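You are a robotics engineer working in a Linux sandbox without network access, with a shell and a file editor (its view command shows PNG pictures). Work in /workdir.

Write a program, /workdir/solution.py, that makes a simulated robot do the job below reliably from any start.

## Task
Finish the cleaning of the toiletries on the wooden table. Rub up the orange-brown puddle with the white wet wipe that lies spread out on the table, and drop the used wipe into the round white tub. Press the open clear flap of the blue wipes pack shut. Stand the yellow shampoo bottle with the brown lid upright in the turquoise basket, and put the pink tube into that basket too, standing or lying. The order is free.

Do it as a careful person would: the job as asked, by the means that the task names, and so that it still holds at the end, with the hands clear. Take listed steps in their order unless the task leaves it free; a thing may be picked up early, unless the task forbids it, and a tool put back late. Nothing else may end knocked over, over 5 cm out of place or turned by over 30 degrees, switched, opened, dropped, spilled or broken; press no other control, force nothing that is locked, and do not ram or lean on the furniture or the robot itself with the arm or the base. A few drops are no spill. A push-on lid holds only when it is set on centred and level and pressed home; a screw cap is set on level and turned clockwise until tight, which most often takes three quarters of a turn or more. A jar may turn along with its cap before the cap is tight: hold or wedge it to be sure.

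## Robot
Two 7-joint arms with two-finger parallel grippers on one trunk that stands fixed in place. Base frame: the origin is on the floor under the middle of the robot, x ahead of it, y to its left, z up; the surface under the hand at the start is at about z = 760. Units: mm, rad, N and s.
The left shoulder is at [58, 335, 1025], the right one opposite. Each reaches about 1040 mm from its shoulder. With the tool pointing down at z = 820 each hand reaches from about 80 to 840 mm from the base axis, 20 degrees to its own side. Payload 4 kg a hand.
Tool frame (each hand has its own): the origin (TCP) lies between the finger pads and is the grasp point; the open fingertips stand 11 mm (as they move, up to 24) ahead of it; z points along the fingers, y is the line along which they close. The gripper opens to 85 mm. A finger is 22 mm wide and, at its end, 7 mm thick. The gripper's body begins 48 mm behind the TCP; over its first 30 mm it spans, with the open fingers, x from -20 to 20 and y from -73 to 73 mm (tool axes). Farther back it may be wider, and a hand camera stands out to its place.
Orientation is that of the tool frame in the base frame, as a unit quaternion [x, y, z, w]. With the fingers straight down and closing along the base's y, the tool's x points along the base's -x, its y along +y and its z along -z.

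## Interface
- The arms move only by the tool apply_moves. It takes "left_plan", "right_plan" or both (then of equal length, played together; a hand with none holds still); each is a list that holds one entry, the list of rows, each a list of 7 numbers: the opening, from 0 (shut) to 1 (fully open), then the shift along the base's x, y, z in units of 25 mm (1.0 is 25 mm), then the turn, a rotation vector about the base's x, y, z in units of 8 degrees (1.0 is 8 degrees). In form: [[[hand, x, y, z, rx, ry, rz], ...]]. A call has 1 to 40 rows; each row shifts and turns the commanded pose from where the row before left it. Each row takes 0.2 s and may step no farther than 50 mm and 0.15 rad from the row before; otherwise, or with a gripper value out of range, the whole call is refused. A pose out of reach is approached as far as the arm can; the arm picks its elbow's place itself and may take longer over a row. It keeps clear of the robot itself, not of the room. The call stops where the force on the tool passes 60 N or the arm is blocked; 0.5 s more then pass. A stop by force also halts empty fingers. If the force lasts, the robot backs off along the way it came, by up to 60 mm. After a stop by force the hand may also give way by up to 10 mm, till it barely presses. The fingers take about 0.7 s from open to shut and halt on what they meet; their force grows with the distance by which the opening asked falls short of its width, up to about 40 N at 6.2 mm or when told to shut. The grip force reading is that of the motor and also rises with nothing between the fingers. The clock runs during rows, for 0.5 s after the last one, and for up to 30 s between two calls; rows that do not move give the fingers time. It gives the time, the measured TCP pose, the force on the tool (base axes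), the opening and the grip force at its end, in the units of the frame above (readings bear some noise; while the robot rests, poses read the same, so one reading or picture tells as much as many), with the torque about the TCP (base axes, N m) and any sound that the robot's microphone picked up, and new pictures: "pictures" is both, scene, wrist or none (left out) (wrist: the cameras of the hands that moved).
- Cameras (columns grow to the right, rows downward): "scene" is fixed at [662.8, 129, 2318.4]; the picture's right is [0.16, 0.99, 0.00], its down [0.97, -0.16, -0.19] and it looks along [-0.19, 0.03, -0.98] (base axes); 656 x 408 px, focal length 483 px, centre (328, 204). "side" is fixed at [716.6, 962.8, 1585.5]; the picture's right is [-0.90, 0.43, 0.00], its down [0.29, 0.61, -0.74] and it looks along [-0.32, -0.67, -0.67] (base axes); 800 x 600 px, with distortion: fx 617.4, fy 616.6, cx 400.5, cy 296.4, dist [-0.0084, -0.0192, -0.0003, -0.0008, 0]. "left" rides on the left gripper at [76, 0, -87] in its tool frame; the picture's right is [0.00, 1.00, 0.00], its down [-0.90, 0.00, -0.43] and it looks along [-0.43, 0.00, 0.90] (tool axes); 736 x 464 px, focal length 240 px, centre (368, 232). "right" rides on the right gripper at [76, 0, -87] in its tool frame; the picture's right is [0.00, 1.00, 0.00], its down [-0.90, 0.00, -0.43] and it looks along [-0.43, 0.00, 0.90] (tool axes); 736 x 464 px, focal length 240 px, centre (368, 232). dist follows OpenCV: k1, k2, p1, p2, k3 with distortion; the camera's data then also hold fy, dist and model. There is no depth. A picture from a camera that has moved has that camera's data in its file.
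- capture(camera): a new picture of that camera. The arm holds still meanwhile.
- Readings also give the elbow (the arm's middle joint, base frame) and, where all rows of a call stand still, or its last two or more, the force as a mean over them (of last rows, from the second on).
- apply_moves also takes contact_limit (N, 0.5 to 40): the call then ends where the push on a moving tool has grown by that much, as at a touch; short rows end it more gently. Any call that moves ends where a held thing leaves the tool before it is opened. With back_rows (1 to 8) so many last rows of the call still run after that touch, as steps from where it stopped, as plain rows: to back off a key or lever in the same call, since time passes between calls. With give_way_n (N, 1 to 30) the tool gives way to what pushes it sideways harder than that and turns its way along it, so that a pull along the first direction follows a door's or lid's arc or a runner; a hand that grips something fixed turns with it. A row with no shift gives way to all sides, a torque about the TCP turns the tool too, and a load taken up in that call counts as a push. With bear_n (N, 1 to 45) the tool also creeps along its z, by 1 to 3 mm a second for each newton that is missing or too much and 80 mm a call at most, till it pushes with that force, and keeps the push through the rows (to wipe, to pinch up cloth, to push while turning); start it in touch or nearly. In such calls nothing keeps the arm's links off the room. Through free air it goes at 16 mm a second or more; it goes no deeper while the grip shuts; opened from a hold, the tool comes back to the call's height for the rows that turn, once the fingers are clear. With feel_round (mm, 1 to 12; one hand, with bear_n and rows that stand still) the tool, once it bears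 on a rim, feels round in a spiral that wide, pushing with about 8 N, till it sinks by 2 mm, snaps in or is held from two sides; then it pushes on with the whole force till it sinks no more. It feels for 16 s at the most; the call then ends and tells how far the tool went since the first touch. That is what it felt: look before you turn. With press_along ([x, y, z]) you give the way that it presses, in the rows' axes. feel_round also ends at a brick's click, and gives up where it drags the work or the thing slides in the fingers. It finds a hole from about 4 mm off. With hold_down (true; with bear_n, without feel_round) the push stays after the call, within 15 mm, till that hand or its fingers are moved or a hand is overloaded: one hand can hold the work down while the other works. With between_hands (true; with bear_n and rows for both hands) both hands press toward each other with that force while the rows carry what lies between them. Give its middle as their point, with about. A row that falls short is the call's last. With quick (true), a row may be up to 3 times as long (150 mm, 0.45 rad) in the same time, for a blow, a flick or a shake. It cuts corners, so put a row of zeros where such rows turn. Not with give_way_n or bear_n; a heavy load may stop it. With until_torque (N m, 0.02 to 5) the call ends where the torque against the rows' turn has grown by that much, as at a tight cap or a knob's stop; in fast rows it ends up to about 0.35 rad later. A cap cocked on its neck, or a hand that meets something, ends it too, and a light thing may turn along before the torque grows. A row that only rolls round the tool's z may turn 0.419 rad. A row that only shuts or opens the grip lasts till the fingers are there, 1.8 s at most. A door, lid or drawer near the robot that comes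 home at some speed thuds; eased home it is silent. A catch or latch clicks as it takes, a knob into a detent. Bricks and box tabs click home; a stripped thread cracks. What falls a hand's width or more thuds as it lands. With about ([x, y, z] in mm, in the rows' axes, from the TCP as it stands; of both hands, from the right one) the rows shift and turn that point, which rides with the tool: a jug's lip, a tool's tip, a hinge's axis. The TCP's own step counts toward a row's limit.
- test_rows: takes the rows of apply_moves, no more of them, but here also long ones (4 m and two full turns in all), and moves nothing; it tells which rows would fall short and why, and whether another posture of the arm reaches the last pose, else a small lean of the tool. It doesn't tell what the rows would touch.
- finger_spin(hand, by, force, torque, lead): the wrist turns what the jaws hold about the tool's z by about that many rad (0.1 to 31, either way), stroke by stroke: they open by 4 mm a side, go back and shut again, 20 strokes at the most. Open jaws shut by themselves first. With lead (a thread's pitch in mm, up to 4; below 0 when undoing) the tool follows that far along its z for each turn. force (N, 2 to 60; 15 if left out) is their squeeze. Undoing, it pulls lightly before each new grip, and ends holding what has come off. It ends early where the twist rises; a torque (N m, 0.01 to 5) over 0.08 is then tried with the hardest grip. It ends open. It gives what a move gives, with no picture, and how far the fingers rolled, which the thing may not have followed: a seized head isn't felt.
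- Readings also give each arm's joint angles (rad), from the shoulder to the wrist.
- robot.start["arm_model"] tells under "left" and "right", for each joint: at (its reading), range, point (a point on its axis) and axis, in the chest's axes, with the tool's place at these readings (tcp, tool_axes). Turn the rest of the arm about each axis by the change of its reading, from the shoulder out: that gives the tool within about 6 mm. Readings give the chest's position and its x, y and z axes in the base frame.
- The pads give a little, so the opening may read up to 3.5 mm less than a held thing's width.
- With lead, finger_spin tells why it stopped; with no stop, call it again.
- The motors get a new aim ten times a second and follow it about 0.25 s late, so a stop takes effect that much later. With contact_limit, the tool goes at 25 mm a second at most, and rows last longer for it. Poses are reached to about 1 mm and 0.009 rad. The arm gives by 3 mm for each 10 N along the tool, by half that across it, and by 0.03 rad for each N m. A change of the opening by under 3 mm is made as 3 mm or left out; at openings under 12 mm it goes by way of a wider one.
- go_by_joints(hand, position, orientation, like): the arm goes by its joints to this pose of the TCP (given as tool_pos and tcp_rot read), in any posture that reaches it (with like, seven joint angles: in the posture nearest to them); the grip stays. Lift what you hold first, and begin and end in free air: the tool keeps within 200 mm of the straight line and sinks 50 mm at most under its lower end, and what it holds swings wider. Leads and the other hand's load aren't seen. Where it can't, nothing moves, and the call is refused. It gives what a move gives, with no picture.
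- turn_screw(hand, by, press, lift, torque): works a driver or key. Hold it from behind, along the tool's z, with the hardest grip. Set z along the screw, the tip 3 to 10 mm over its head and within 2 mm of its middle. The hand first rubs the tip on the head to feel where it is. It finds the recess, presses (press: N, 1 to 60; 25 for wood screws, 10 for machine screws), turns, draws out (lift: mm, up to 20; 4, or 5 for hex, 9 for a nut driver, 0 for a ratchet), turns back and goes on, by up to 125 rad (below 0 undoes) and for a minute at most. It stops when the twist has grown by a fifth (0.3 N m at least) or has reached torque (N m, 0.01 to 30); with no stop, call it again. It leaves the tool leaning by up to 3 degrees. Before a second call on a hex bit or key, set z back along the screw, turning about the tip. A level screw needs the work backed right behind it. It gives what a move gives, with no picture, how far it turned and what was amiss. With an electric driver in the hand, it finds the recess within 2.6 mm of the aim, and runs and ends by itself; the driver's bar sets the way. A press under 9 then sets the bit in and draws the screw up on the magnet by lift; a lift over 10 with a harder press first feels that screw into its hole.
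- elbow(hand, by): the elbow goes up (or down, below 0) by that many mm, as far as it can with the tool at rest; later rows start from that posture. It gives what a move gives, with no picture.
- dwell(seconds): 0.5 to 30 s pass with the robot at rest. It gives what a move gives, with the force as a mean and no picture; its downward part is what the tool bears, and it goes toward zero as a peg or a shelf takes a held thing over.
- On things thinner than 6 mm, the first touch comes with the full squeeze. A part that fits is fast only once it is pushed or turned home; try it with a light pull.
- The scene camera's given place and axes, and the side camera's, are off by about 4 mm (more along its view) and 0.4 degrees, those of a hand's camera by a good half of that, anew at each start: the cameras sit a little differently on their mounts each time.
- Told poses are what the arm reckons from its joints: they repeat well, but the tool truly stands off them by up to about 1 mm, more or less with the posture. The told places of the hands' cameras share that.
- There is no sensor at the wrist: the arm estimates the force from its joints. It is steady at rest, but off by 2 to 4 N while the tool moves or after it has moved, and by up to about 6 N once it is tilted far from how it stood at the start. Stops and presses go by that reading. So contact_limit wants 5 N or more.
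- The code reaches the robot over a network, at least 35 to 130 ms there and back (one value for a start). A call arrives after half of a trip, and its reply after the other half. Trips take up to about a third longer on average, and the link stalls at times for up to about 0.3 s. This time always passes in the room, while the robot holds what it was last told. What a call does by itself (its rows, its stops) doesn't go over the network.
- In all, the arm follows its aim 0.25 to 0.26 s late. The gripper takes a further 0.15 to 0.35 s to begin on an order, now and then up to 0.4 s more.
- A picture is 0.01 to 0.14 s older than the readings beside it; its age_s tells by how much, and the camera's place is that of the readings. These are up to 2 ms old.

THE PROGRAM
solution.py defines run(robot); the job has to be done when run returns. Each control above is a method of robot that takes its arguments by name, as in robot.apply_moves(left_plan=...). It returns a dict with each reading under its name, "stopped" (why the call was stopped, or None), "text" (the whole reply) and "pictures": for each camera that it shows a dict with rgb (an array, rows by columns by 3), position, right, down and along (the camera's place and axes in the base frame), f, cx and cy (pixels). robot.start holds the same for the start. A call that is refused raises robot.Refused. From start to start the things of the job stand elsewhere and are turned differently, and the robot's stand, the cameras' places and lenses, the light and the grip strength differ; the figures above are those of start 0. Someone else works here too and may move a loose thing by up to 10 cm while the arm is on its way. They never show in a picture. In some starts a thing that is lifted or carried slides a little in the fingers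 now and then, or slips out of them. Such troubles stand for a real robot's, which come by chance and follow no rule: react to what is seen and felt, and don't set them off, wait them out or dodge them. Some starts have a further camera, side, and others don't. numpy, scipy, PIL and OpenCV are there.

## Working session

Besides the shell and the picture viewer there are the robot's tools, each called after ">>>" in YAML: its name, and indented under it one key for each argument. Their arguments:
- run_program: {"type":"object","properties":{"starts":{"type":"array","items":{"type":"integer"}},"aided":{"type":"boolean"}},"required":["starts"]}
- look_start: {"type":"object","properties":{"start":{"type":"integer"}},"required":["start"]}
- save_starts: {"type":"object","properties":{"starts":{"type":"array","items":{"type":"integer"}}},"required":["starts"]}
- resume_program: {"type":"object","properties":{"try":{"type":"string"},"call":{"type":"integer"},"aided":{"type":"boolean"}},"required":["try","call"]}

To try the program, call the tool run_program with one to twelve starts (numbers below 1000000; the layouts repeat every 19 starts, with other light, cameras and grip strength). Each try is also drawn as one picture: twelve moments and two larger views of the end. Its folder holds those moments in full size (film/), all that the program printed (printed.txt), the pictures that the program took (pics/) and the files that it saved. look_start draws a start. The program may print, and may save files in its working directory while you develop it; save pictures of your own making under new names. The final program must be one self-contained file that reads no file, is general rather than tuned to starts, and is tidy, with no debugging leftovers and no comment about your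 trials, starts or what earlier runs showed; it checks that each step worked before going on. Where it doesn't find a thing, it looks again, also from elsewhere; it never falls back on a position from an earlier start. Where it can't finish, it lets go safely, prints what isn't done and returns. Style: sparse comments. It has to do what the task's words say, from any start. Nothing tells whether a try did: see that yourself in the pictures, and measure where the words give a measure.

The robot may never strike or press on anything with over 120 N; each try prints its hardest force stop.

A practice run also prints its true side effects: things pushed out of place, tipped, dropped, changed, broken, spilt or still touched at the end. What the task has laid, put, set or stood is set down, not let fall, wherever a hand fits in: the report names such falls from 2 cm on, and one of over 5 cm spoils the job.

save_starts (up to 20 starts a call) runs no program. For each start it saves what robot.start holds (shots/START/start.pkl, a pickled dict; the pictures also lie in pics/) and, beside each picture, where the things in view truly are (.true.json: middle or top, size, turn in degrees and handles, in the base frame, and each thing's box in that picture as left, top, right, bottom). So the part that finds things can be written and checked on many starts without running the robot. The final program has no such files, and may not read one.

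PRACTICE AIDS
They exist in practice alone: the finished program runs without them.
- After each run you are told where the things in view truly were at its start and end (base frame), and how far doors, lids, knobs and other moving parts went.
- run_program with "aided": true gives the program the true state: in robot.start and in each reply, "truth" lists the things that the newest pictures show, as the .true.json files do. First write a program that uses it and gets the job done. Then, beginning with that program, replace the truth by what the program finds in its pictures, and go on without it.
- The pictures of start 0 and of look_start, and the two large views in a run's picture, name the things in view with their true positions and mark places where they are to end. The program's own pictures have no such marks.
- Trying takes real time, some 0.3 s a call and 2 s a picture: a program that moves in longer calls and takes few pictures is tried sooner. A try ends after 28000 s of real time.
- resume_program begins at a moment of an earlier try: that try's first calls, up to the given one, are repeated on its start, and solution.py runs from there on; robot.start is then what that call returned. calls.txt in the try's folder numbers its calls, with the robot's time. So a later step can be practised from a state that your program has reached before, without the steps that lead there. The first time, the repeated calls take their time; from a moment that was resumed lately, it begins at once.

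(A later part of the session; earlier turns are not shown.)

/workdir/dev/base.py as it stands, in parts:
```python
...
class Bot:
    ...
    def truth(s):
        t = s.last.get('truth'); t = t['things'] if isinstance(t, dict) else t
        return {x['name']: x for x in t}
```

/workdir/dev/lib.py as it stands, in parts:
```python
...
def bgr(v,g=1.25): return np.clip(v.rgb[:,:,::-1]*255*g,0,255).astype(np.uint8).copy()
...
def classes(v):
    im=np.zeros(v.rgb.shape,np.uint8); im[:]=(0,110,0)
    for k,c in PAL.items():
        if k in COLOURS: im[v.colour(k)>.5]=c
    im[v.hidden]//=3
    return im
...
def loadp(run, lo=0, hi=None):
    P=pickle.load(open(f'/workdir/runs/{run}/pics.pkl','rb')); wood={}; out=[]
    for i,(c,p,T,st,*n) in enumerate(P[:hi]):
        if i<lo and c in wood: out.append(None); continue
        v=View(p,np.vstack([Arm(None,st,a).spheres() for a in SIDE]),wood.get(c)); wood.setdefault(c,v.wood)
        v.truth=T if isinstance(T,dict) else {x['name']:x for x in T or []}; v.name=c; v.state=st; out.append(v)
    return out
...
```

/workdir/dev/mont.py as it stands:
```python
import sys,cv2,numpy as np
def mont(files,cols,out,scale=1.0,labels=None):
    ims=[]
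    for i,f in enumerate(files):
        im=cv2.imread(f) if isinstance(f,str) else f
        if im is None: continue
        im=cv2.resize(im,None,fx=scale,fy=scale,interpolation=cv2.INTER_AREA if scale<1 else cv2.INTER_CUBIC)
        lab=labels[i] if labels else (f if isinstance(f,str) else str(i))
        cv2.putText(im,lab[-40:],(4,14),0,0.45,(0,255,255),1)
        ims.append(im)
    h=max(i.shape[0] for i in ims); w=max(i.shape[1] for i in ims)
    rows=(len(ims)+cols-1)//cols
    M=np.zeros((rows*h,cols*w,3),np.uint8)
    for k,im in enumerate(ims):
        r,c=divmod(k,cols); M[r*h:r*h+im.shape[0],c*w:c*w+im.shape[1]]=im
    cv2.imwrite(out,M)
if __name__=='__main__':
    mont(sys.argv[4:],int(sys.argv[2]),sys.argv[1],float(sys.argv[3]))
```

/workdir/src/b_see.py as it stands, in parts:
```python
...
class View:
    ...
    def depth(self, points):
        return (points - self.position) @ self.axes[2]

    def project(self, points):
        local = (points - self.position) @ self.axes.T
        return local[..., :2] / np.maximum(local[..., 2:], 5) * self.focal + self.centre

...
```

```bash
cd /workdir && for s in 78 79 80; do echo == $s; grep -E "PLAN|INJECT|PRINT|SEE (bottle)|HOLD" runs/016_start$s/log.txt | awk '!/SEE bottle.*tilt 0 .*833.0\], -?[0-9.]+, 0\)/' | cut -c1-175 | head -44; done; grep -B14 -A3 "PRINT.*left the tool" runs/016_start80/log.txt | cut -c1-190
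```

```text
== 78
PLAN tube left cost 1.12 h 96 w 26 az -54 tilt 53 cam 0.79 dt 1.6
  HOLD tube held [ 2.  0. 96.] -> [  6.   0. 104.] rot 0.0 [855.0, 266.0, 870.0] yaw 134 tilt 0 q0.42 | true ([853.0, 271.0, 876.0], -57.0, 177) pic 14
INJECT drop over table
PRINT Looking again: injected drop.
PLAN tube left cost 1.92 h 81 w 55 az 77 tilt 48 cam 0.74 dt 19.3
  HOLD tube held [ 0. -7. 81.] -> [  0. -12.  82.] rot 0.0 [620.0, 107.0, 817.0] yaw 168 tilt 93 q0.81 | true ([620.0, 107.0, 821.0], -13.0, 85) pic 32
  HOLD tube held [  0. -12.  82.] -> [ 0. -9. 81.] rot 0.0 [686.0, 355.0, 963.0] yaw -180 tilt 0 q0.86 | true ([685.0, 355.0, 962.0], 7.0, 178) pic 36
  HOLD tube held [ 0. -9. 81.] -> [ 0. -9. 80.] rot 0.0 [687.0, 329.0, 962.0] yaw -180 tilt 0 q0.86 | true ([687.0, 330.0, 961.0], 7.0, 178) pic 40
  HOLD tube held [ 0. -9. 80.] -> [  0. -10.  80.] rot 0.0 [685.0, 303.0, 962.0] yaw -180 tilt 0 q0.87 | true ([684.0, 306.0, 961.0], 7.0, 178) pic 44
  HOLD tube held [  0. -10.  80.] -> [ 0. -9. 81.] rot 0.0 [671.0, 379.0, 961.0] yaw -165 tilt 0 q0.84 | true ([671.0, 380.0, 961.0], 22.0, 178) pic 48
  HOLD tube held [ 0. -9. 81.] -> [ 0. -8. 81.] rot 0.0 [689.0, 350.0, 962.0] yaw -180 tilt 0 q0.86 | true ([689.0, 351.0, 962.0], 7.0, 178) pic 52
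  HOLD tube held [ 0. -8. 81.] -> [ 0. -9. 80.] rot 0.0 [686.0, 326.0, 962.0] yaw 180 tilt 0 q0.86 | true ([686.0, 327.0, 962.0], 7.0, 178) pic 56
PRINT Looking again: the tube could not be set down.
  HOLD tube held [ 0. -9. 80.] -> [ 0. -9. 80.] rot 0.0 [436.0, 322.0, 958.0] yaw 180 tilt 0 q0.88 | true ([436.0, 324.0, 956.0], 7.0, 178) pic 60
PLAN tube left cost 0.00 h 97 w 26 az 1 tilt 8 cam 0.13 dt 4.8
  HOLD tube held [ 0.  0. 97.] -> [ 0.  0. 97.] rot 0.0 [435.0, 324.0, 879.0] yaw -172 tilt 0 q0.13 | true ([439.0, 325.0, 879.0], 10.0, 179) pic 78
  HOLD tube held [ 0.  0. 97.] -> [ -1.  -0. 111.] rot 0.0 [684.0, 353.0, 947.0] yaw -165 tilt 0 q0.47 | true ([689.0, 354.0, 962.0], 17.0, 179) pic 82
  HOLD tube held [ -1.  -0. 111.] -> [  0.   0. 112.] rot 0.0 [686.0, 349.0, 961.0] yaw -165 tilt 0 q0.44 | true ([690.0, 350.0, 976.0], 17.0, 179) pic 86
PLAN bottle left cost 0.34 h 115 w 35 az -96 tilt 53 cam 0.79 dt 2.2
  HOLD bottle held [  6.   0. 115.] -> [  5.   0. 117.] rot 0.0 [703.0, 120.0, 876.0] yaw 86 tilt 0 q0.75 | true ([702.0, 119.0, 879.0], 84.0, 0) pic 100
INJECT drop over table
PRINT Looking again: injected drop.
  SEE bottle [662.0, 132.0, 778.0] yaw 4 tilt 90 q0.89 | true ([663.0, 129.0, 778.0], -177.0, 90) pic 110
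PLAN bottle left cost 1.82 h 97 w 69 az -86 tilt 15 cam -0.26 dt 10.0
  SEE bottle [661.0, 153.0, 778.0] yaw -176 tilt 90 q0.71 | true ([663.0, 129.0, 778.0], -177.0, 90) pic 114
PRINT Looking again: the bottle has been moved.
  SEE bottle [662.0, 132.0, 778.0] yaw 4 tilt 90 q0.88 | true ([663.0, 129.0, 778.0], -177.0, 90) pic 124
PLAN bottle left cost 1.81 h 97 w 69 az -86 tilt 15 cam -0.26 dt 7.5
  SEE bottle [661.0, 153.0, 778.0] yaw -176 tilt 90 q0.55 | true ([663.0, 129.0, 778.0], -177.0, 90) pic 128
PRINT Looking again: the bottle has been moved.
  SEE bottle [661.0, 132.0, 778.0] yaw 4 tilt 90 q0.89 | true ([663.0, 129.0, 778.0], -177.0, 90) pic 138
PLAN bottle left cost 1.80 h 97 w 69 az -86 tilt 15 cam -0.26 dt 5.6
  SEE bottle [663.0, 130.0, 778.0] yaw 3 tilt 90 q0.88 | true ([663.0, 129.0, 778.0], -177.0, 90) pic 142
  HOLD bottle held [ 0.  8. 97.] -> [-0. 10. 97.] rot 0.0 [663.0, 130.0, 821.0] yaw 4 tilt 90 q0.83 | true ([663.0, 129.0, 823.0], -176.0, 90) pic 146
  HOLD bottle held [-0. 10. 97.] -> [-0.  9. 97.] rot 0.0 [679.0, 442.0, 962.0] yaw 75 tilt 0 q0.88 | true ([678.0, 442.0, 963.0], -109.0, 1) pic 150
  SEE bottle [677.0, 443.0, 837.0] yaw 72 tilt 0 q0.73 | true ([679.0, 443.0, 836.0], -109.0, 0) pic 156
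PRINT Not done: rubbing up the puddle.
== 79
PLAN tube left cost 0.89 h 96 w 26 az -65 tilt 60 cam 0.87 dt 7.1
  HOLD tube held [ 2.  0. 96.] -> [ 2. -0. 97.] rot 0.0 [855.0, 166.0, 875.0] yaw 117 tilt 0 q0.67 | true ([853.0, 172.0, 877.0], -72.0, 178) pic 14
INJECT drop over table
PRINT Looking again: injected drop.
PLAN tube right cost 1.02 h 81 w 55 az 52 tilt 56 cam 0.82 dt 13.7
  HOLD tube held [ 0. -6. 81.] -> [-0. -9. 84.] rot 0.0 [639.0, -85.0, 819.0] yaw 143 tilt 93 q0.84 | true ([636.0, -88.0, 819.0], -38.0, 85) pic 32
  HOLD tube held [-0. -9. 84.] -> [ -0. -10.  82.] rot 0.0 [603.0, 138.0, 965.0] yaw -15 tilt 0 q0.86 | true ([602.0, 137.0, 967.0], 171.0, 177) pic 36
PLAN bottle left cost 0.25 h 114 w 35 az -4 tilt 60 cam 0.87 dt 1.5
  HOLD bottle held [ -7.   0. 114.] -> [ -4.   0. 112.] rot 0.0 [703.0, -224.0, 880.0] yaw -10 tilt 0 q0.67 | true ([704.0, -225.0, 879.0], -9.0, 1) pic 50
INJECT drop over table
PRINT Looking again: injected drop.
  SEE bottle [670.0, 6.0, 778.0] yaw 103 tilt 90 q0.75 | true ([668.0, 8.0, 778.0], -77.0, 90) pic 60
PLAN bottle NONE dt 1.9
PLAN bottle NONE dt 1.4
PRINT Looking again: no way to take hold of the bottle.
  SEE bottle [670.0, 6.0, 778.0] yaw 103 tilt 90 q0.75 | true ([668.0, 8.0, 778.0], -77.0, 90) pic 70
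PLAN bottle NONE dt 0.7
PLAN bottle right cost 4.98 h 109 w 68 az 12 tilt 14 cam 0.13 dt 1.0
  SEE bottle [661.0, 4.0, 778.0] yaw -77 tilt 90 q0.72 | true ([668.0, 8.0, 778.0], -77.0, 90) pic 74
PRINT Looking again: the bottle has been moved.
  SEE bottle [669.0, 6.0, 778.0] yaw 103 tilt 90 q0.75 | true ([668.0, 8.0, 778.0], -77.0, 90) pic 84
PLAN bottle NONE dt 2.3
PLAN bottle right cost 5.06 h 109 w 68 az 13 tilt 14 cam 0.13 dt 2.8
  SEE bottle [662.0, 4.0, 778.0] yaw -77 tilt 90 q0.72 | true ([668.0, 8.0, 778.0], -77.0, 90) pic 88
PRINT Looking again: the bottle has been moved.
  SEE bottle [670.0, 6.0, 778.0] yaw 103 tilt 90 q0.76 | true ([668.0, 8.0, 778.0], -77.0, 90) pic 98
PLAN bottle NONE dt 1.2
PLAN bottle right cost 4.86 h 109 w 68 az 12 tilt 14 cam 0.13 dt 1.2
  SEE bottle [661.0, 5.0, 778.0] yaw -77 tilt 90 q0.72 | true ([668.0, 8.0, 778.0], -77.0, 90) pic 102
PRINT Looking again: the bottle has been moved.
  SEE bottle [670.0, 6.0, 778.0] yaw 103 tilt 90 q0.74 | true ([668.0, 8.0, 778.0], -77.0, 90) pic 112
PLAN bottle NONE dt 0.9
PLAN bottle right cost 4.79 h 109 w 68 az 12 tilt 14 cam 0.13 dt 1.0
  SEE bottle [662.0, 5.0, 778.0] yaw -77 tilt 90 q0.72 | true ([668.0, 8.0, 778.0], -77.0, 90) pic 116
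PRINT Looking again: the bottle has been moved.
  SEE bottle [669.0, 6.0, 778.0] yaw 103 tilt 90 q0.75 | true ([668.0, 8.0, 778.0], -77.0, 90) pic 126
PRINT Not done: standing the shampoo in it.
PRINT Not done: rubbing up the puddle.
== 80
PLAN tube left cost 1.07 h 96 w 26 az -63 tilt 53 cam 0.79 dt 2.5
  HOLD tube held [ 2.  0. 96.] -> [  3.   0. 104.] rot 0.0 [857.0, 168.0, 870.0] yaw 122 tilt 0 q0.65 | true ([855.0, 174.0, 876.0], -69.0, 178) pic 14
INJECT drop over table
PRINT Looking again: injected drop.
PLAN tube NONE dt 20.5
PLAN tube left cost 0.90 h 78 w 55 az -97 tilt 35 cam 0.57 dt 3.3
  HOLD tube held [ 0. -8. 78.] -> [ -0. -10.  78.] rot 0.0 [696.0, 63.0, 819.0] yaw 173 tilt 93 q0.89 | true ([696.0, 64.0, 821.0], -3.0, 84) pic 32
  HOLD tube held [ -0. -10.  78.] -> [ -0. -11.  79.] rot 0.0 [322.0, 224.0, 901.0] yaw -30 tilt 93 q0.88 | true ([323.0, 224.0, 903.0], 153.0, 84) pic 36
PLAN tube left cost 1.40 h 81 w 55 az -115 tilt 48 cam 0.74 dt 4.6
  HOLD tube held [ 0. -7. 81.] -> [ 0. -8. 85.] rot 0.0 [328.0, 218.0, 821.0] yaw -26 tilt 93 q0.92 | true ([328.0, 220.0, 820.0], 151.0, 84) pic 50
  HOLD tube held [ 0. -8. 85.] -> [ 0. -8. 83.] rot 0.0 [688.0, 390.0, 965.0] yaw -30 tilt 0 q0.92 | true ([690.0, 393.0, 964.0], 161.0, 176) pic 54
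  HOLD tube held [ 0. -8. 83.] -> [ 0. -7. 82.] rot 0.0 [709.0, 409.0, 962.0] yaw -30 tilt 0 q0.92 | true ([711.0, 414.0, 961.0], 161.0, 176) pic 58
  HOLD tube held [ 0. -7. 82.] -> [ 0. -6. 82.] rot 0.0 [655.0, 347.0, 962.0] yaw -30 tilt 0 q0.91 | true ([658.0, 351.0, 960.0], 164.0, 175) pic 62
  HOLD tube held [ 0. -6. 82.] -> [  0. -10.  82.] rot 0.0 [613.0, 314.0, 961.0] yaw -45 tilt 0 q0.90 | true ([616.0, 318.0, 960.0], 157.0, 173) pic 66
PLAN bottle left cost 0.21 h 115 w 35 az 3 tilt 53 cam 0.79 dt 1.9
  HOLD bottle held [  6.   0. 115.] -> [  4.  -0. 118.] rot 0.0 [584.0, -8.0, 876.0] yaw 178 tilt 0 q0.80 | true ([586.0, -8.0, 876.0], 2.0, 1) pic 80
INJECT drop over table
PRINT Looking again: injected drop.
  SEE bottle [639.0, 84.0, 778.0] yaw 113 tilt 90 q0.89 | true ([639.0, 84.0, 778.0], 113.0, 90) pic 90
PLAN bottle NONE dt 5.4
PLAN bottle left cost 0.80 h 94 w 69 az 23 tilt 8 cam 0.13 dt 2.5
  SEE bottle [637.0, 87.0, 778.0] yaw 113 tilt 90 q0.96 | true ([639.0, 84.0, 778.0], 113.0, 90) pic 94
  HOLD bottle held [ 0.  8. 94.] -> [ 0.  6. 93.] rot 0.0 [639.0, 86.0, 825.0] yaw 113 tilt 90 q0.83 | true ([639.0, 86.0, 822.0], 114.0, 91) pic 98
  HOLD bottle held [ 0.  6. 93.] -> [ 0.  7. 94.] rot 0.0 [508.0, 61.0, 900.0] yaw 90 tilt 90 q0.69 | true ([509.0, 60.0, 899.0], 91.0, 90) pic 102
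  SEE bottle [502.0, 61.0, 778.0] yaw -88 tilt 90 q0.81 | true ([510.0, 61.0, 778.0], 92.0, 90) pic 108
PLAN bottle left cost 0.97 h 101 w 69 az 2 tilt 45 cam 0.71 dt 1.5
  SEE bottle [499.0, 62.0, 778.0] yaw -88 tilt 90 q0.88 | true ([510.0, 61.0, 778.0], 92.0, 90) pic 112
PRINT Looking again: the left arm was stopped: stopped in row 4 (left hand): the held thing left the tool; the commanded pose is now the measured one.
  SEE bottle [500.0, 62.0, 778.0] yaw -88 tilt 90 q0.79 | true ([507.0, 61.0, 778.0], 92.0, 90) pic 126
PLAN bottle left cost 0.99 h 101 w 69 az 2 tilt 45 cam 0.71 dt 1.4
  SEE bottle [505.0, 63.0, 778.0] yaw 93 tilt 90 q0.91 | true ([507.0, 61.0, 778.0], 92.0, 90) pic 130
PRINT Looking again: the bottle has been moved.
  SEE bottle [507.0, 62.0, 778.0] yaw 92 tilt 90 q0.87 | true ([507.0, 61.0, 778.0], 92.0, 90) pic 140
PLAN bottle left cost 1.33 h 97 w 69 az 2 tilt 15 cam -0.26 dt 2.7
  SEE bottle [507.0, 64.0, 778.0] yaw 93 tilt 90 q0.84 | true ([507.0, 61.0, 778.0], 92.0, 90) pic 144
  HOLD bottle held [ 0.  8. 97.] -> [ 0.  6. 96.] rot 0.0 [508.0, 64.0, 825.0] yaw 93 tilt 90 q0.35 | true ([506.0, 64.0, 824.0], 94.0, 90) pic 148
  HOLD bottle held [ 0.  6. 96.] -> [ 0.  2. 98.] rot 0.0 [651.0, 394.0, 960.0] yaw 44 tilt 0 q0.78 | true ([654.0, 392.0, 960.0], 55.0, 3) pic 152
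  SEE bottle [660.0, 388.0, 837.0] yaw 59 tilt 0 q0.69 | true ([660.0, 387.0, 836.0], 56.0, 0) pic 158
PRINT Not done: rubbing up the puddle.
  SEE tub [284.0, 512.0, 760.0] yaw 10 tilt 0 q0.84 | true ([285.0, 510.0, 813.0], 106.0, 0) pic 108
  SEE bottle [502.0, 61.0, 778.0] yaw -88 tilt 90 q0.81 | true ([510.0, 61.0, 778.0], 92.0, 90) pic 108
  SEE tube [607.0, 319.0, 837.0] yaw 161 tilt 0 q0.62 | true ([607.0, 319.0, 836.0], 156.0, 180) pic 108
  SEE lotion [852.0, 87.0, 760.0] yaw 103 tilt 0 q0.44 | true  pic 108
  WIPE (array([371., -71., 760.]), 15453) ([371.0, -75.0, 761.0], None, None)
  PUDDLE (array([399., 108., 760.]), 2655)
PLAN bottle left cost 0.97 h 101 w 69 az 2 tilt 45 cam 0.71 dt 1.5
   #212 t=397.3 l 10 [421, 57, 836] F [1, 1, 0] op 85.3 q [0.7, 0.7, -0.6, 2.3, -1.4, -1.1, 0.4]  
   #213 t=398.6 l elbow [421, 58, 837] F [2, 1, 0] op 85.3 q [0.9, 0.7, -0.3, 2.3, -1.4, -0.9, 0.3]  
  SEE bottle [499.0, 62.0, 778.0] yaw -88 tilt 90 q0.88 | true ([510.0, 61.0, 778.0], 92.0, 90) pic 112
   #218 t=401.7 l 4 [472, 61, 784] F [-1, 0, -2] op 85.3 q [0.8, 0.8, -0.3, 2.2, -1.1, -0.9, 0.2]  
   #219 t=403.3 l 1 [471, 62, 783] F [-1, 1, -1] op 68.9 q [0.8, 0.8, -0.3, 2.2, -1.1, -0.9, 0.2]  
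   #220 t=404.6 l 4 [471, 62, 828] F [0, 1, -1] op 58.4 q [0.8, 0.7, -0.2, 2.2, -1.2, -0.8, 0.4] stopped in row 4 (left hand): the held thing left the tool; the commanded pose is now the mea
      TRUE shampoo bottle [510.0, 62.0, 778.0] -> [507.0, 61.0, 778.0] 92.0 90 
PRINT Looking again: the left arm was stopped: stopped in row 4 (left hand): the held thing left the tool; the commanded pose is now the measured one.
   #221 t=408.8 l 15 [524, 65, 986] F [1, 0, -1] op 0.0 q [-0.4, 1.1, -1.3, 1.2, -2.9, -1.4, 1.4]  
   #222 t=409.9 l elbow [523, 65, 986] F [1, 0, 0] op 0.0 q [-0.3, 1.0, -1.2, 1.2, -3.0, -1.4, 1.5]  
   #227 t=411.7 l 1 [523, 65, 986] F [1, 0, 0] op 19.9 q [-0.3, 1.0, -1.2, 1.2, -3.0, -1.4, 1.5]  
```

```bash
cd /workdir/dev && cat > t22.py <<'E'
from lib import *
def crop(v,p,r=130,img=None,size=300):
    c=v.project(np.array(p,float)); d=v.depth(np.array(p,float)); h=r*v.focal[0]/d
    M=np.array([[2*h/size,0,c[0]-h],[0,2*h/size,c[1]-h]])
    return cv2.warpAffine(bgr(v) if img is None else img,M,(size,size),flags=cv2.WARP_INVERSE_MAP|cv2.INTER_LINEAR)
if __name__=='__main__':
    rows=[]
    for run,lo,hi in (('016_start83',78,82),('016_start82',132,136)):
        V=loadp(run,lo,hi)[lo:hi]; p=V[-1].truth['shampoo bottle']['centre']
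        rows.append(np.hstack([crop(v,p) for v in V])); rows.append(np.hstack([crop(v,p,img=classes(v)) for v in V]))
    cv2.imwrite('/tmp/m.png',np.vstack(rows))
E
python t22.py
```

```text
(no output)
```

View /tmp/m.png

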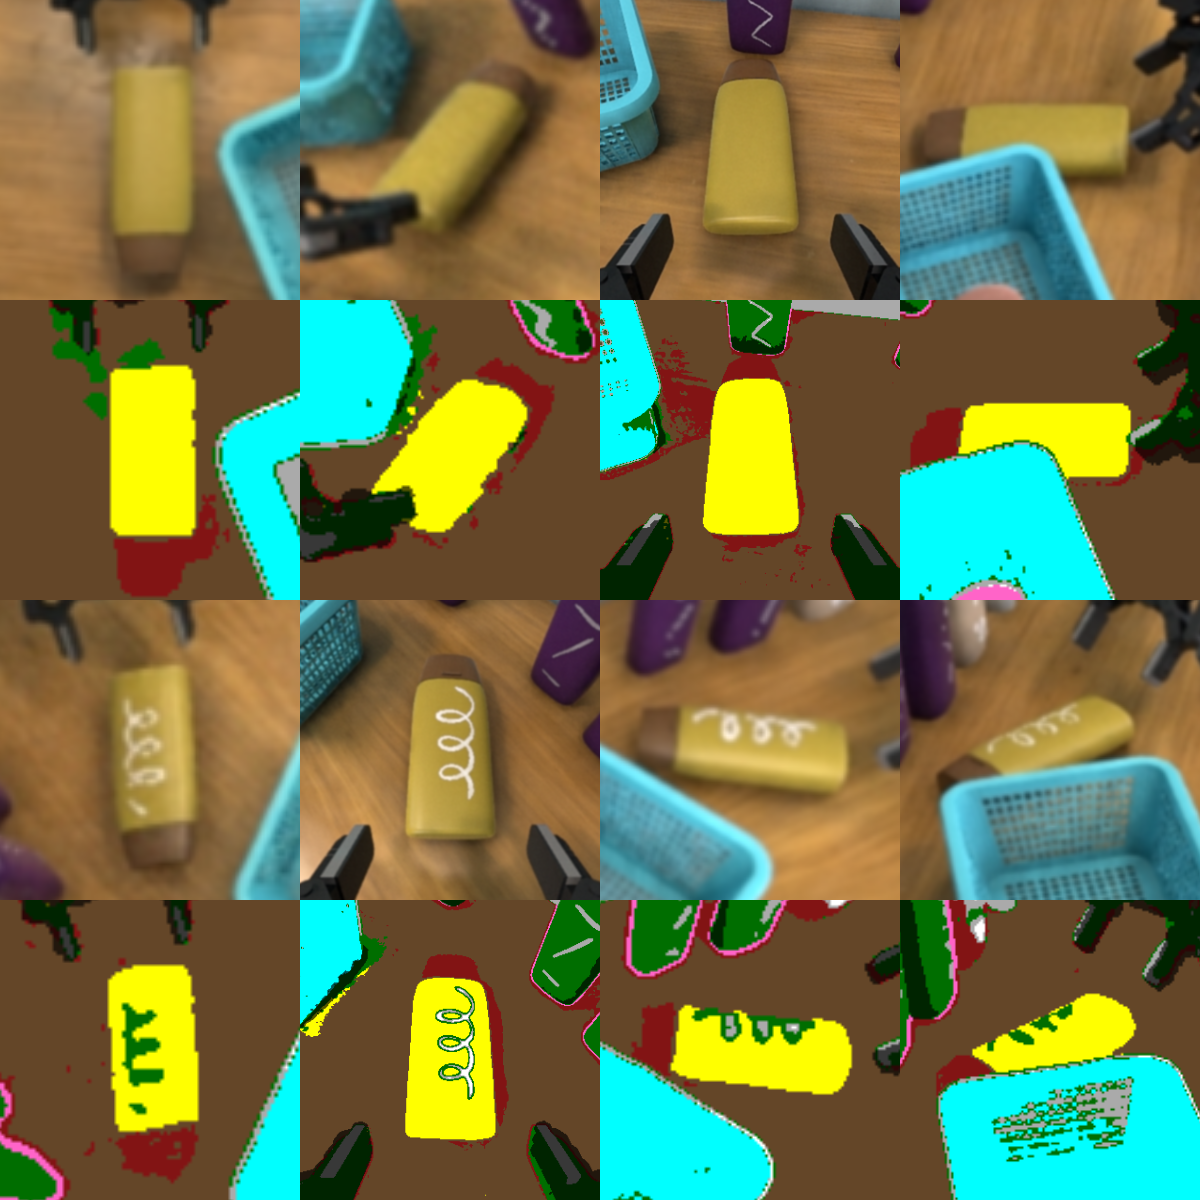

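```bash
cd /workdir && awk '/PLAN tube left cost 1.92/{f=1} f{print} /PLAN bottle/{if(f)exit}' runs/016_start78/log.txt | grep -v -E "SEE (pack|tub |bottle|lotion)|WIPE|PUDDLE" | cut -c1-200 | head -100
```

```text
PLAN tube left cost 1.92 h 81 w 55 az 77 tilt 48 cam 0.74 dt 19.3
   #55 t=115.2 l 15 [602, 44, 834] F [2, -2, 0] op 81.2 q [0.8, 1.3, -0.0, 0.5, -2.4, -1.8, 1.0]  
  SEE tube [620.0, 107.0, 777.0] yaw -12 tilt 93 q0.82 | true ([620.0, 108.0, 775.0], -13.0, 85) pic 28
   #60 t=118.0 l 5 [620, 99, 783] F [3, -2, -1] op 81.2 q [0.7, 1.3, 0.0, 0.8, -2.4, -1.6, 0.9]  
   #61 t=119.7 l 1 [620, 99, 783] F [3, -2, -1] op 55.7 q [0.7, 1.3, 0.0, 0.8, -2.4, -1.6, 0.9]  
   #62 t=121.0 l 4 [618, 98, 828] F [2, 0, -1] op 55.7 q [0.7, 1.2, -0.0, 0.8, -2.4, -1.6, 0.9]  
      TRUE face wash tube [621.0, 108.0, 775.0] -> [619.0, 107.0, 821.0] -13.0 85 
  HOLD tube held [ 0. -7. 81.] -> [  0. -12.  82.] rot 0.0 [620.0, 107.0, 817.0] yaw 168 tilt 93 q0.81 | true ([620.0, 107.0, 821.0], -13.0, 85) pic 32
   #67 t=127.8 l 19 [685, 363, 971] F [2, -1, -1] op 55.7 q [-0.6, 1.2, -1.2, 0.7, -2.9, -1.6, 1.6]  
      TRUE face wash tube [620.0, 107.0, 821.0] -> [685.0, 355.0, 963.0] 7.0 178 
   #68 t=129.1 l elbow [686, 363, 971] F [1, 1, -2] op 55.7 q [-0.6, 1.2, -1.0, 0.7, -3.1, -1.6, 1.6]  
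  HOLD tube held [  0. -12.  82.] -> [ 0. -9. 81.] rot 0.0 [686.0, 355.0, 963.0] yaw -180 tilt 0 q0.86 | true ([685.0, 355.0, 962.0], 7.0, 178) pic 36
  SEE basket [695.0, 384.0, 760.0] yaw 81 tilt 0 q0.68 | true ([699.0, 406.0, 800.0], -103.0, 0) pic 36
   #73 t=131.6 l 1 [688, 338, 970] F [2, 1, -2] op 55.7 q [-0.6, 1.2, -1.1, 0.7, -3.0, -1.6, 1.6]  
      TRUE face wash tube [685.0, 355.0, 962.0] -> [688.0, 330.0, 962.0] 7.0 178 
   #74 t=132.6 l elbow [687, 338, 970] F [1, 1, -2] op 55.7 q [-0.6, 1.2, -1.0, 0.7, -3.0, -1.6, 1.6]  
  HOLD tube held [ 0. -9. 81.] -> [ 0. -9. 80.] rot 0.0 [687.0, 329.0, 962.0] yaw -180 tilt 0 q0.86 | true ([687.0, 330.0, 961.0], 7.0, 178) pic 40
  SEE basket [691.0, 359.0, 760.0] yaw 83 tilt 0 q0.63 | true ([699.0, 406.0, 800.0], -103.0, 0) pic 40
   #79 t=135.1 l 1 [684, 314, 969] F [1, 1, -3] op 55.7 q [-0.6, 1.2, -1.1, 0.8, -3.0, -1.5, 1.5]  
      TRUE face wash tube [687.0, 330.0, 961.0] -> [684.0, 306.0, 961.0] 7.0 178 
   #80 t=136.1 l elbow [685, 313, 970] F [0, 1, -2] op 55.7 q [-0.6, 1.1, -1.0, 0.8, -3.1, -1.5, 1.6]  
  HOLD tube held [ 0. -9. 80.] -> [  0. -10.  80.] rot 0.0 [685.0, 303.0, 962.0] yaw -180 tilt 0 q0.87 | true ([684.0, 306.0, 961.0], 7.0, 178) pic 44
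  SEE basket [701.0, 377.0, 760.0] yaw -1 tilt 0 q0.34 | true ([699.0, 406.0, 800.0], -103.0, 0) pic 44
   #85 t=139.4 l 3 [669, 386, 969] F [1, 1, -1] op 55.7 q [-0.9, 1.2, -1.3, 1.0, -2.8, -1.3, 1.3]  
      TRUE face wash tube [684.0, 306.0, 961.0] -> [671.0, 379.0, 961.0] 22.0 178 
   #86 t=140.7 l elbow [669, 387, 969] F [0, 0, -2] op 55.7 q [-0.8, 1.1, -1.1, 1.0, -3.0, -1.3, 1.5]  
  HOLD tube held [  0. -10.  80.] -> [ 0. -9. 81.] rot 0.0 [671.0, 379.0, 961.0] yaw -165 tilt 0 q0.84 | true ([671.0, 380.0, 961.0], 22.0, 178) pic 48
  SEE basket [700.0, 404.0, 760.0] yaw 78 tilt 0 q0.78 | true ([699.0, 406.0, 800.0], -103.0, 0) pic 48
   #91 t=143.6 l 2 [689, 360, 970] F [0, 1, 0] op 55.7 q [-0.6, 1.2, -1.2, 0.6, -2.9, -1.6, 1.6]  
      TRUE face wash tube [671.0, 380.0, 961.0] -> [689.0, 352.0, 962.0] 7.0 178 
   #92 t=144.8 l elbow [689, 359, 970] F [1, 1, -1] op 55.7 q [-0.6, 1.2, -1.0, 0.7, -3.0, -1.6, 1.6]  
  HOLD tube held [ 0. -9. 81.] -> [ 0. -8. 81.] rot 0.0 [689.0, 350.0, 962.0] yaw -180 tilt 0 q0.86 | true ([689.0, 351.0, 962.0], 7.0, 178) pic 52
  SEE basket [695.0, 379.0, 760.0] yaw 81 tilt 0 q0.67 | true ([699.0, 406.0, 800.0], -103.0, 0) pic 52
   #97 t=148.1 l 1 [686, 335, 970] F [1, -1, -1] op 55.7 q [-0.6, 1.2, -1.1, 0.7, -3.0, -1.6, 1.6]  
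      TRUE face wash tube [689.0, 351.0, 962.0] -> [686.0, 327.0, 962.0] 7.0 178 
   #98 t=149.1 l elbow [686, 335, 970] F [0, 0, -2] op 55.7 q [-0.6, 1.2, -1.0, 0.7, -3.0, -1.6, 1.6]  
  HOLD tube held [ 0. -8. 81.] -> [ 0. -9. 80.] rot 0.0 [686.0, 326.0, 962.0] yaw 180 tilt 0 q0.86 | true ([686.0, 327.0, 962.0], 7.0, 178) pic 56
  SEE basket [690.0, 355.0, 760.0] yaw 82 tilt 0 q0.61 | true ([699.0, 406.0, 800.0], -103.0, 0) pic 56
PRINT Looking again: the tube could not be set down.
   #103 t=153.7 l 9 [436, 332, 965] F [0, 0, -1] op 55.7 q [-1.3, 1.1, -1.6, 1.8, -2.7, -1.2, 1.3]  
      TRUE face wash tube [686.0, 327.0, 962.0] -> [436.0, 324.0, 956.0] 7.0 178 
   #104 t=155.1 l elbow [436, 332, 965] F [1, 0, 0] op 55.7 q [-1.3, 0.9, -1.3, 1.8, -3.0, -1.1, 1.6]  
  HOLD tube held [ 0. -9. 80.] -> [ 0. -9. 80.] rot 0.0 [436.0, 322.0, 958.0] yaw 180 tilt 0 q0.88 | true ([436.0, 324.0, 956.0], 7.0, 178) pic 60
   #109 t=163.3 l 39 [436, 331, 841] F [2, 0, 0] op 54.7 q [-1.2, 1.3, -1.3, 1.9, -2.6, -0.9, 1.4] stopped in row 33 (left hand): the force on the tool changed by as much as was asked; the commanded p
      TRUE face wash tube [436.0, 324.0, 956.0] -> [436.0, 323.0, 834.0] 9.0 178 
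   #110 t=164.5 l 1 [436, 332, 841] F [2, 0, 0] op 75.7 q [-1.2, 1.3, -1.3, 1.9, -2.6, -0.9, 1.4]  
   #111 t=166.0 l 5 [436, 385, 895] F [1, 0, 0] op 75.7 q [-1.3, 1.2, -1.4, 1.7, -2.7, -1.2, 1.5]  
      TRUE face wash tube [437.0, 323.0, 833.0] -> [438.0, 325.0, 833.0] 9.0 180 
   #112 t=167.2 l 1 [436, 385, 895] F [1, 0, 0] op 85.1 q [-1.3, 1.2, -1.4, 1.7, -2.7, -1.2, 1.5]  
   #113 t=168.6 l 4 [436, 439, 948] F [1, 0, -1] op 85.1 q [-1.4, 1.2, -1.5, 1.6, -2.8, -1.4, 1.5]  
   #114 t=170.1 l 4 [436, 438, 1070] F [0, 1, 0] op 85.1 q [-1.4, 1.1, -1.7, 1.4, -2.8, -1.6, 1.4]  
   #115 t=177.7 l go_by_joints [480, 330, 1090] F [1, 0, 1] op 85.1 q [0.1, -0.1, 0.5, 2.2, -1.0, 0.7, 1.6]  
   #120 t=180.2 l 5 [411, 330, 1110] F [1, 1, -1] op 85.1 q [-0.2, -0.1, -0.1, 1.8, -0.1, 1.2, 0.4]  
   #122 t=183.0 l 7 [559, 132, 1111] F [1, -2, -1] op 85.1 q [0.3, 0.2, -0.3, 1.6, 0.5, 0.8, -0.8]  
   #124 t=186.8 l 9 [600, 398, 1111] F [1, 0, -1] op 85.1 q [-1.0, 0.7, -1.0, 1.2, 0.0, 1.3, 1.2]  
   #126 t=188.7 l 5 [480, 330, 1090] F [1, -1, 0] op 85.1 q [-2.1, 0.3, -1.9, 2.2, -0.6, 0.5, 1.2]  
   #127 t=196.2 l go_by_joints [480, 330, 1089] F [1, 0, 0] op 85.1 q [0.1, -0.1, 0.5, 2.2, -1.0, 0.7, 1.6]  
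   #128 t=198.2 r 5 [410, -330, 1110] F [-3, -1, 0] op 85.1 q [-0.2, -0.1, -0.1, 1.8, -0.1, 1.2, 0.4]  
   #130 t=201.0 r 7 [560, -132, 1110] F [-2, -1, 2] op 85.1 q [0.3, 0.2, -0.3, 1.6, 0.5, 0.9, -0.8]  
   #132 t=204.8 r 8 [600, -398, 1109] F [-4, 0, 0] op 85.1 q [-1.0, 0.7, -1.1, 1.2, 0.0, 1.3, 1.2]  
   #134 t=207.5 r 5 [480, -332, 1091] F [-3, 0, 1] op 85.1 q [-2.1, 0.3, -1.8, 2.1, -0.6, 0.5, 1.2]  
   #135 t=214.4 r go_by_joints [480, -329, 1091] F [-1, 0, 0] op 85.1 q [0.1, -0.1, 0.5, 2.2, -1.0, 0.7, 1.6]  
  SEE basket [697.0, 405.0, 760.0] yaw 77 tilt 0 q0.93 | true ([699.0, 406.0, 800.0], -103.0, 0) pic 70
  SEE tube [435.0, 326.0, 833.0] yaw 1 tilt 0 q0.66 | true ([438.0, 325.0, 833.0], 9.0, 180) pic 70
PLAN tube left cost 0.00 h 97 w 26 az 1 tilt 8 cam 0.13 dt 4.8
   #136 t=233.1 l 7 [425, 325, 931] F [1, 1, 0] op 54.5 q [0.1, 0.2, 0.1, 2.1, -0.0, 0.8, -0.0]  
  SEE tube [434.0, 325.0, 833.0] yaw 7 tilt 0 q0.55 | true ([438.0, 325.0, 833.0], 9.0, 180) pic 74
   #141 t=235.8 l 4 [433, 325, 856] F [0, 1, -1] op 54.5 q [0.1, 0.4, 0.1, 2.2, -0.1, 0.5, -0.1]  
   #142 t=237.2 l 1 [433, 325, 857] F [1, 1, 0] op 30.4 q [0.1, 0.4, 0.1, 2.2, -0.0, 0.5, -0.1]  
      TRUE face wash tube [438.0, 325.0, 833.0] -> [438.0, 326.0, 833.0] 9.0 179 
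   #143 t=238.5 l 4 [434, 324, 903] F [1, 0, -3] op 30.4 q [0.1, 0.3, 0.1, 2.1, -0.0, 0.7, -0.1]  
      TRUE face wash tube [438.0, 326.0, 833.0] -> [439.0, 325.0, 879.0] 10.0 179 
  HOLD tube held [ 0.  0. 97.] -> [ 0.  0. 97.] rot 0.0 [435.0, 324.0, 879.0] yaw -172 tilt 0 q0.13 | true ([439.0, 325.0, 879.0], 10.0, 179) pic 78
   #148 t=243.1 l 13 [684, 353, 985] F [1, 1, -2] op 30.4 q [0.1, 0.7, 0.2, 1.0, -0.1, 1.3, -0.2]  
      TRUE face wash tube [439.0, 325.0, 879.0] -> [689.0, 354.0, 962.0] 17.0 179 
  HOLD tube held [ 0.  0. 97.] -> [ -1.  -0. 111.] rot 0.0 [684.0, 353.0, 947.0] yaw -165 tilt 0 q0.47 | true ([689.0, 354.0, 962.0], 17.0, 179) pic 82
  SEE basket [697.0, 403.0, 760.0] yaw 77 tilt 0 q0.69 | true ([699.0, 406.0, 800.0], -103.0, 0) pic 82
   #153 t=245.3 l 1 [686, 349, 1000] F [1, 0, -3] op 30.4 q [0.1, 0.7, 0.2, 1.0, -0.1, 1.3, -0.2]  
      TRUE face wash tube [689.0, 354.0, 962.0] -> [690.0, 350.0, 976.0] 17.0 179 
  HOLD tube held [ -1.  -0. 111.] -> [  0.   0. 112.] rot 0.0 [686.0, 349.0, 961.0] yaw -165 tilt 0 q0.44 | true ([690.0, 350.0, 976.0], 17.0, 179) pic 86
  SEE basket [698.0, 403.0, 760.0] yaw 77 tilt 0 q0.68 | true ([699.0, 406.0, 800.0], -103.0, 0) pic 86
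   #158 t=254.8 l 39 [686, 349, 860] F [0, 0, -1] op 30.4 q [0.1, 0.8, 0.2, 1.2, -0.1, 1.0, -0.2] stopped in row 38 (left hand): the force on the tool changed by as much as was asked; the commanded po
      TRUE face wash tube [690.0, 350.0, 976.0] -> [691.0, 350.0, 836.0] 17.0 179 
   #159 t=256.1 l 1 [686, 349, 860] F [0, 1, -1] op 46.0 q [0.1, 0.8, 0.2, 1.2, -0.1, 1.0, -0.2]  
      TRUE face wash tube [691.0, 350.0, 836.0] -> [691.0, 350.0, 836.0] 17.0 180 
   #160 t=257.7 l 5 [677, 347, 934] F [1, 2, -1] op 46.0 q [0.1, 0.7, 0.2, 1.2, -0.1, 1.1, -0.2]  
   #161 t=259.1 l 4 [662, 347, 1070] F [2, 0, -1] op 46.0 q [0.1, 0.6, 0.2, 0.9, -0.1, 1.5, -0.2]  
   #162 t=265.0 l go_by_joints [480, 330, 1090] F [0, -1, -1] op 46.0 q [0.1, -0.1, 0.5, 2.2, -1.0, 0.7, 1.6]  
   #163 t=266.3 l 1 [480, 330, 1090] F [0, -1, -1] op 85.1 q [0.1, -0.1, 0.5, 2.2, -1.0, 0.7, 1.6]  
   #168 t=268.6 l 5 [410, 330, 1110] F [2, 0, -1] op 85.1 q [-0.2, -0.1, -0.1, 1.8, -0.1, 1.2, 0.4]  
   #170 t=270.6 l 5 [480, 330, 1091] F [2, -1, 0] op 85.1 q [0.1, -0.1, 0.5, 2.2, -1.0, 0.8, 1.6]  
   #171 t=272.6 r 5 [410, -331, 1110] F [-4, -2, 1] op 85.1 q [-0.2, -0.1, -0.1, 1.8, -0.1, 1.2, 0.4]  
   #173 t=274.6 r 5 [480, -330, 1089] F [-4, 0, 0] op 85.1 q [0.1, -0.1, 0.5, 2.2, -1.0, 0.7, 1.6]  
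  SEE basket [697.0, 405.0, 760.0] yaw 77 tilt 0 q0.93 | true ([699.0, 406.0, 800.0], -103.0, 0) pic 92
  SEE tube [688.0, 351.0, 837.0] yaw 11 tilt 0 q0.63 | true ([691.0, 350.0, 836.0], 17.0, 180) pic 92
PLAN bottle left cost 0.34 h 115 w 35 az -96 tilt 53 cam 0.79 dt 2.2
```

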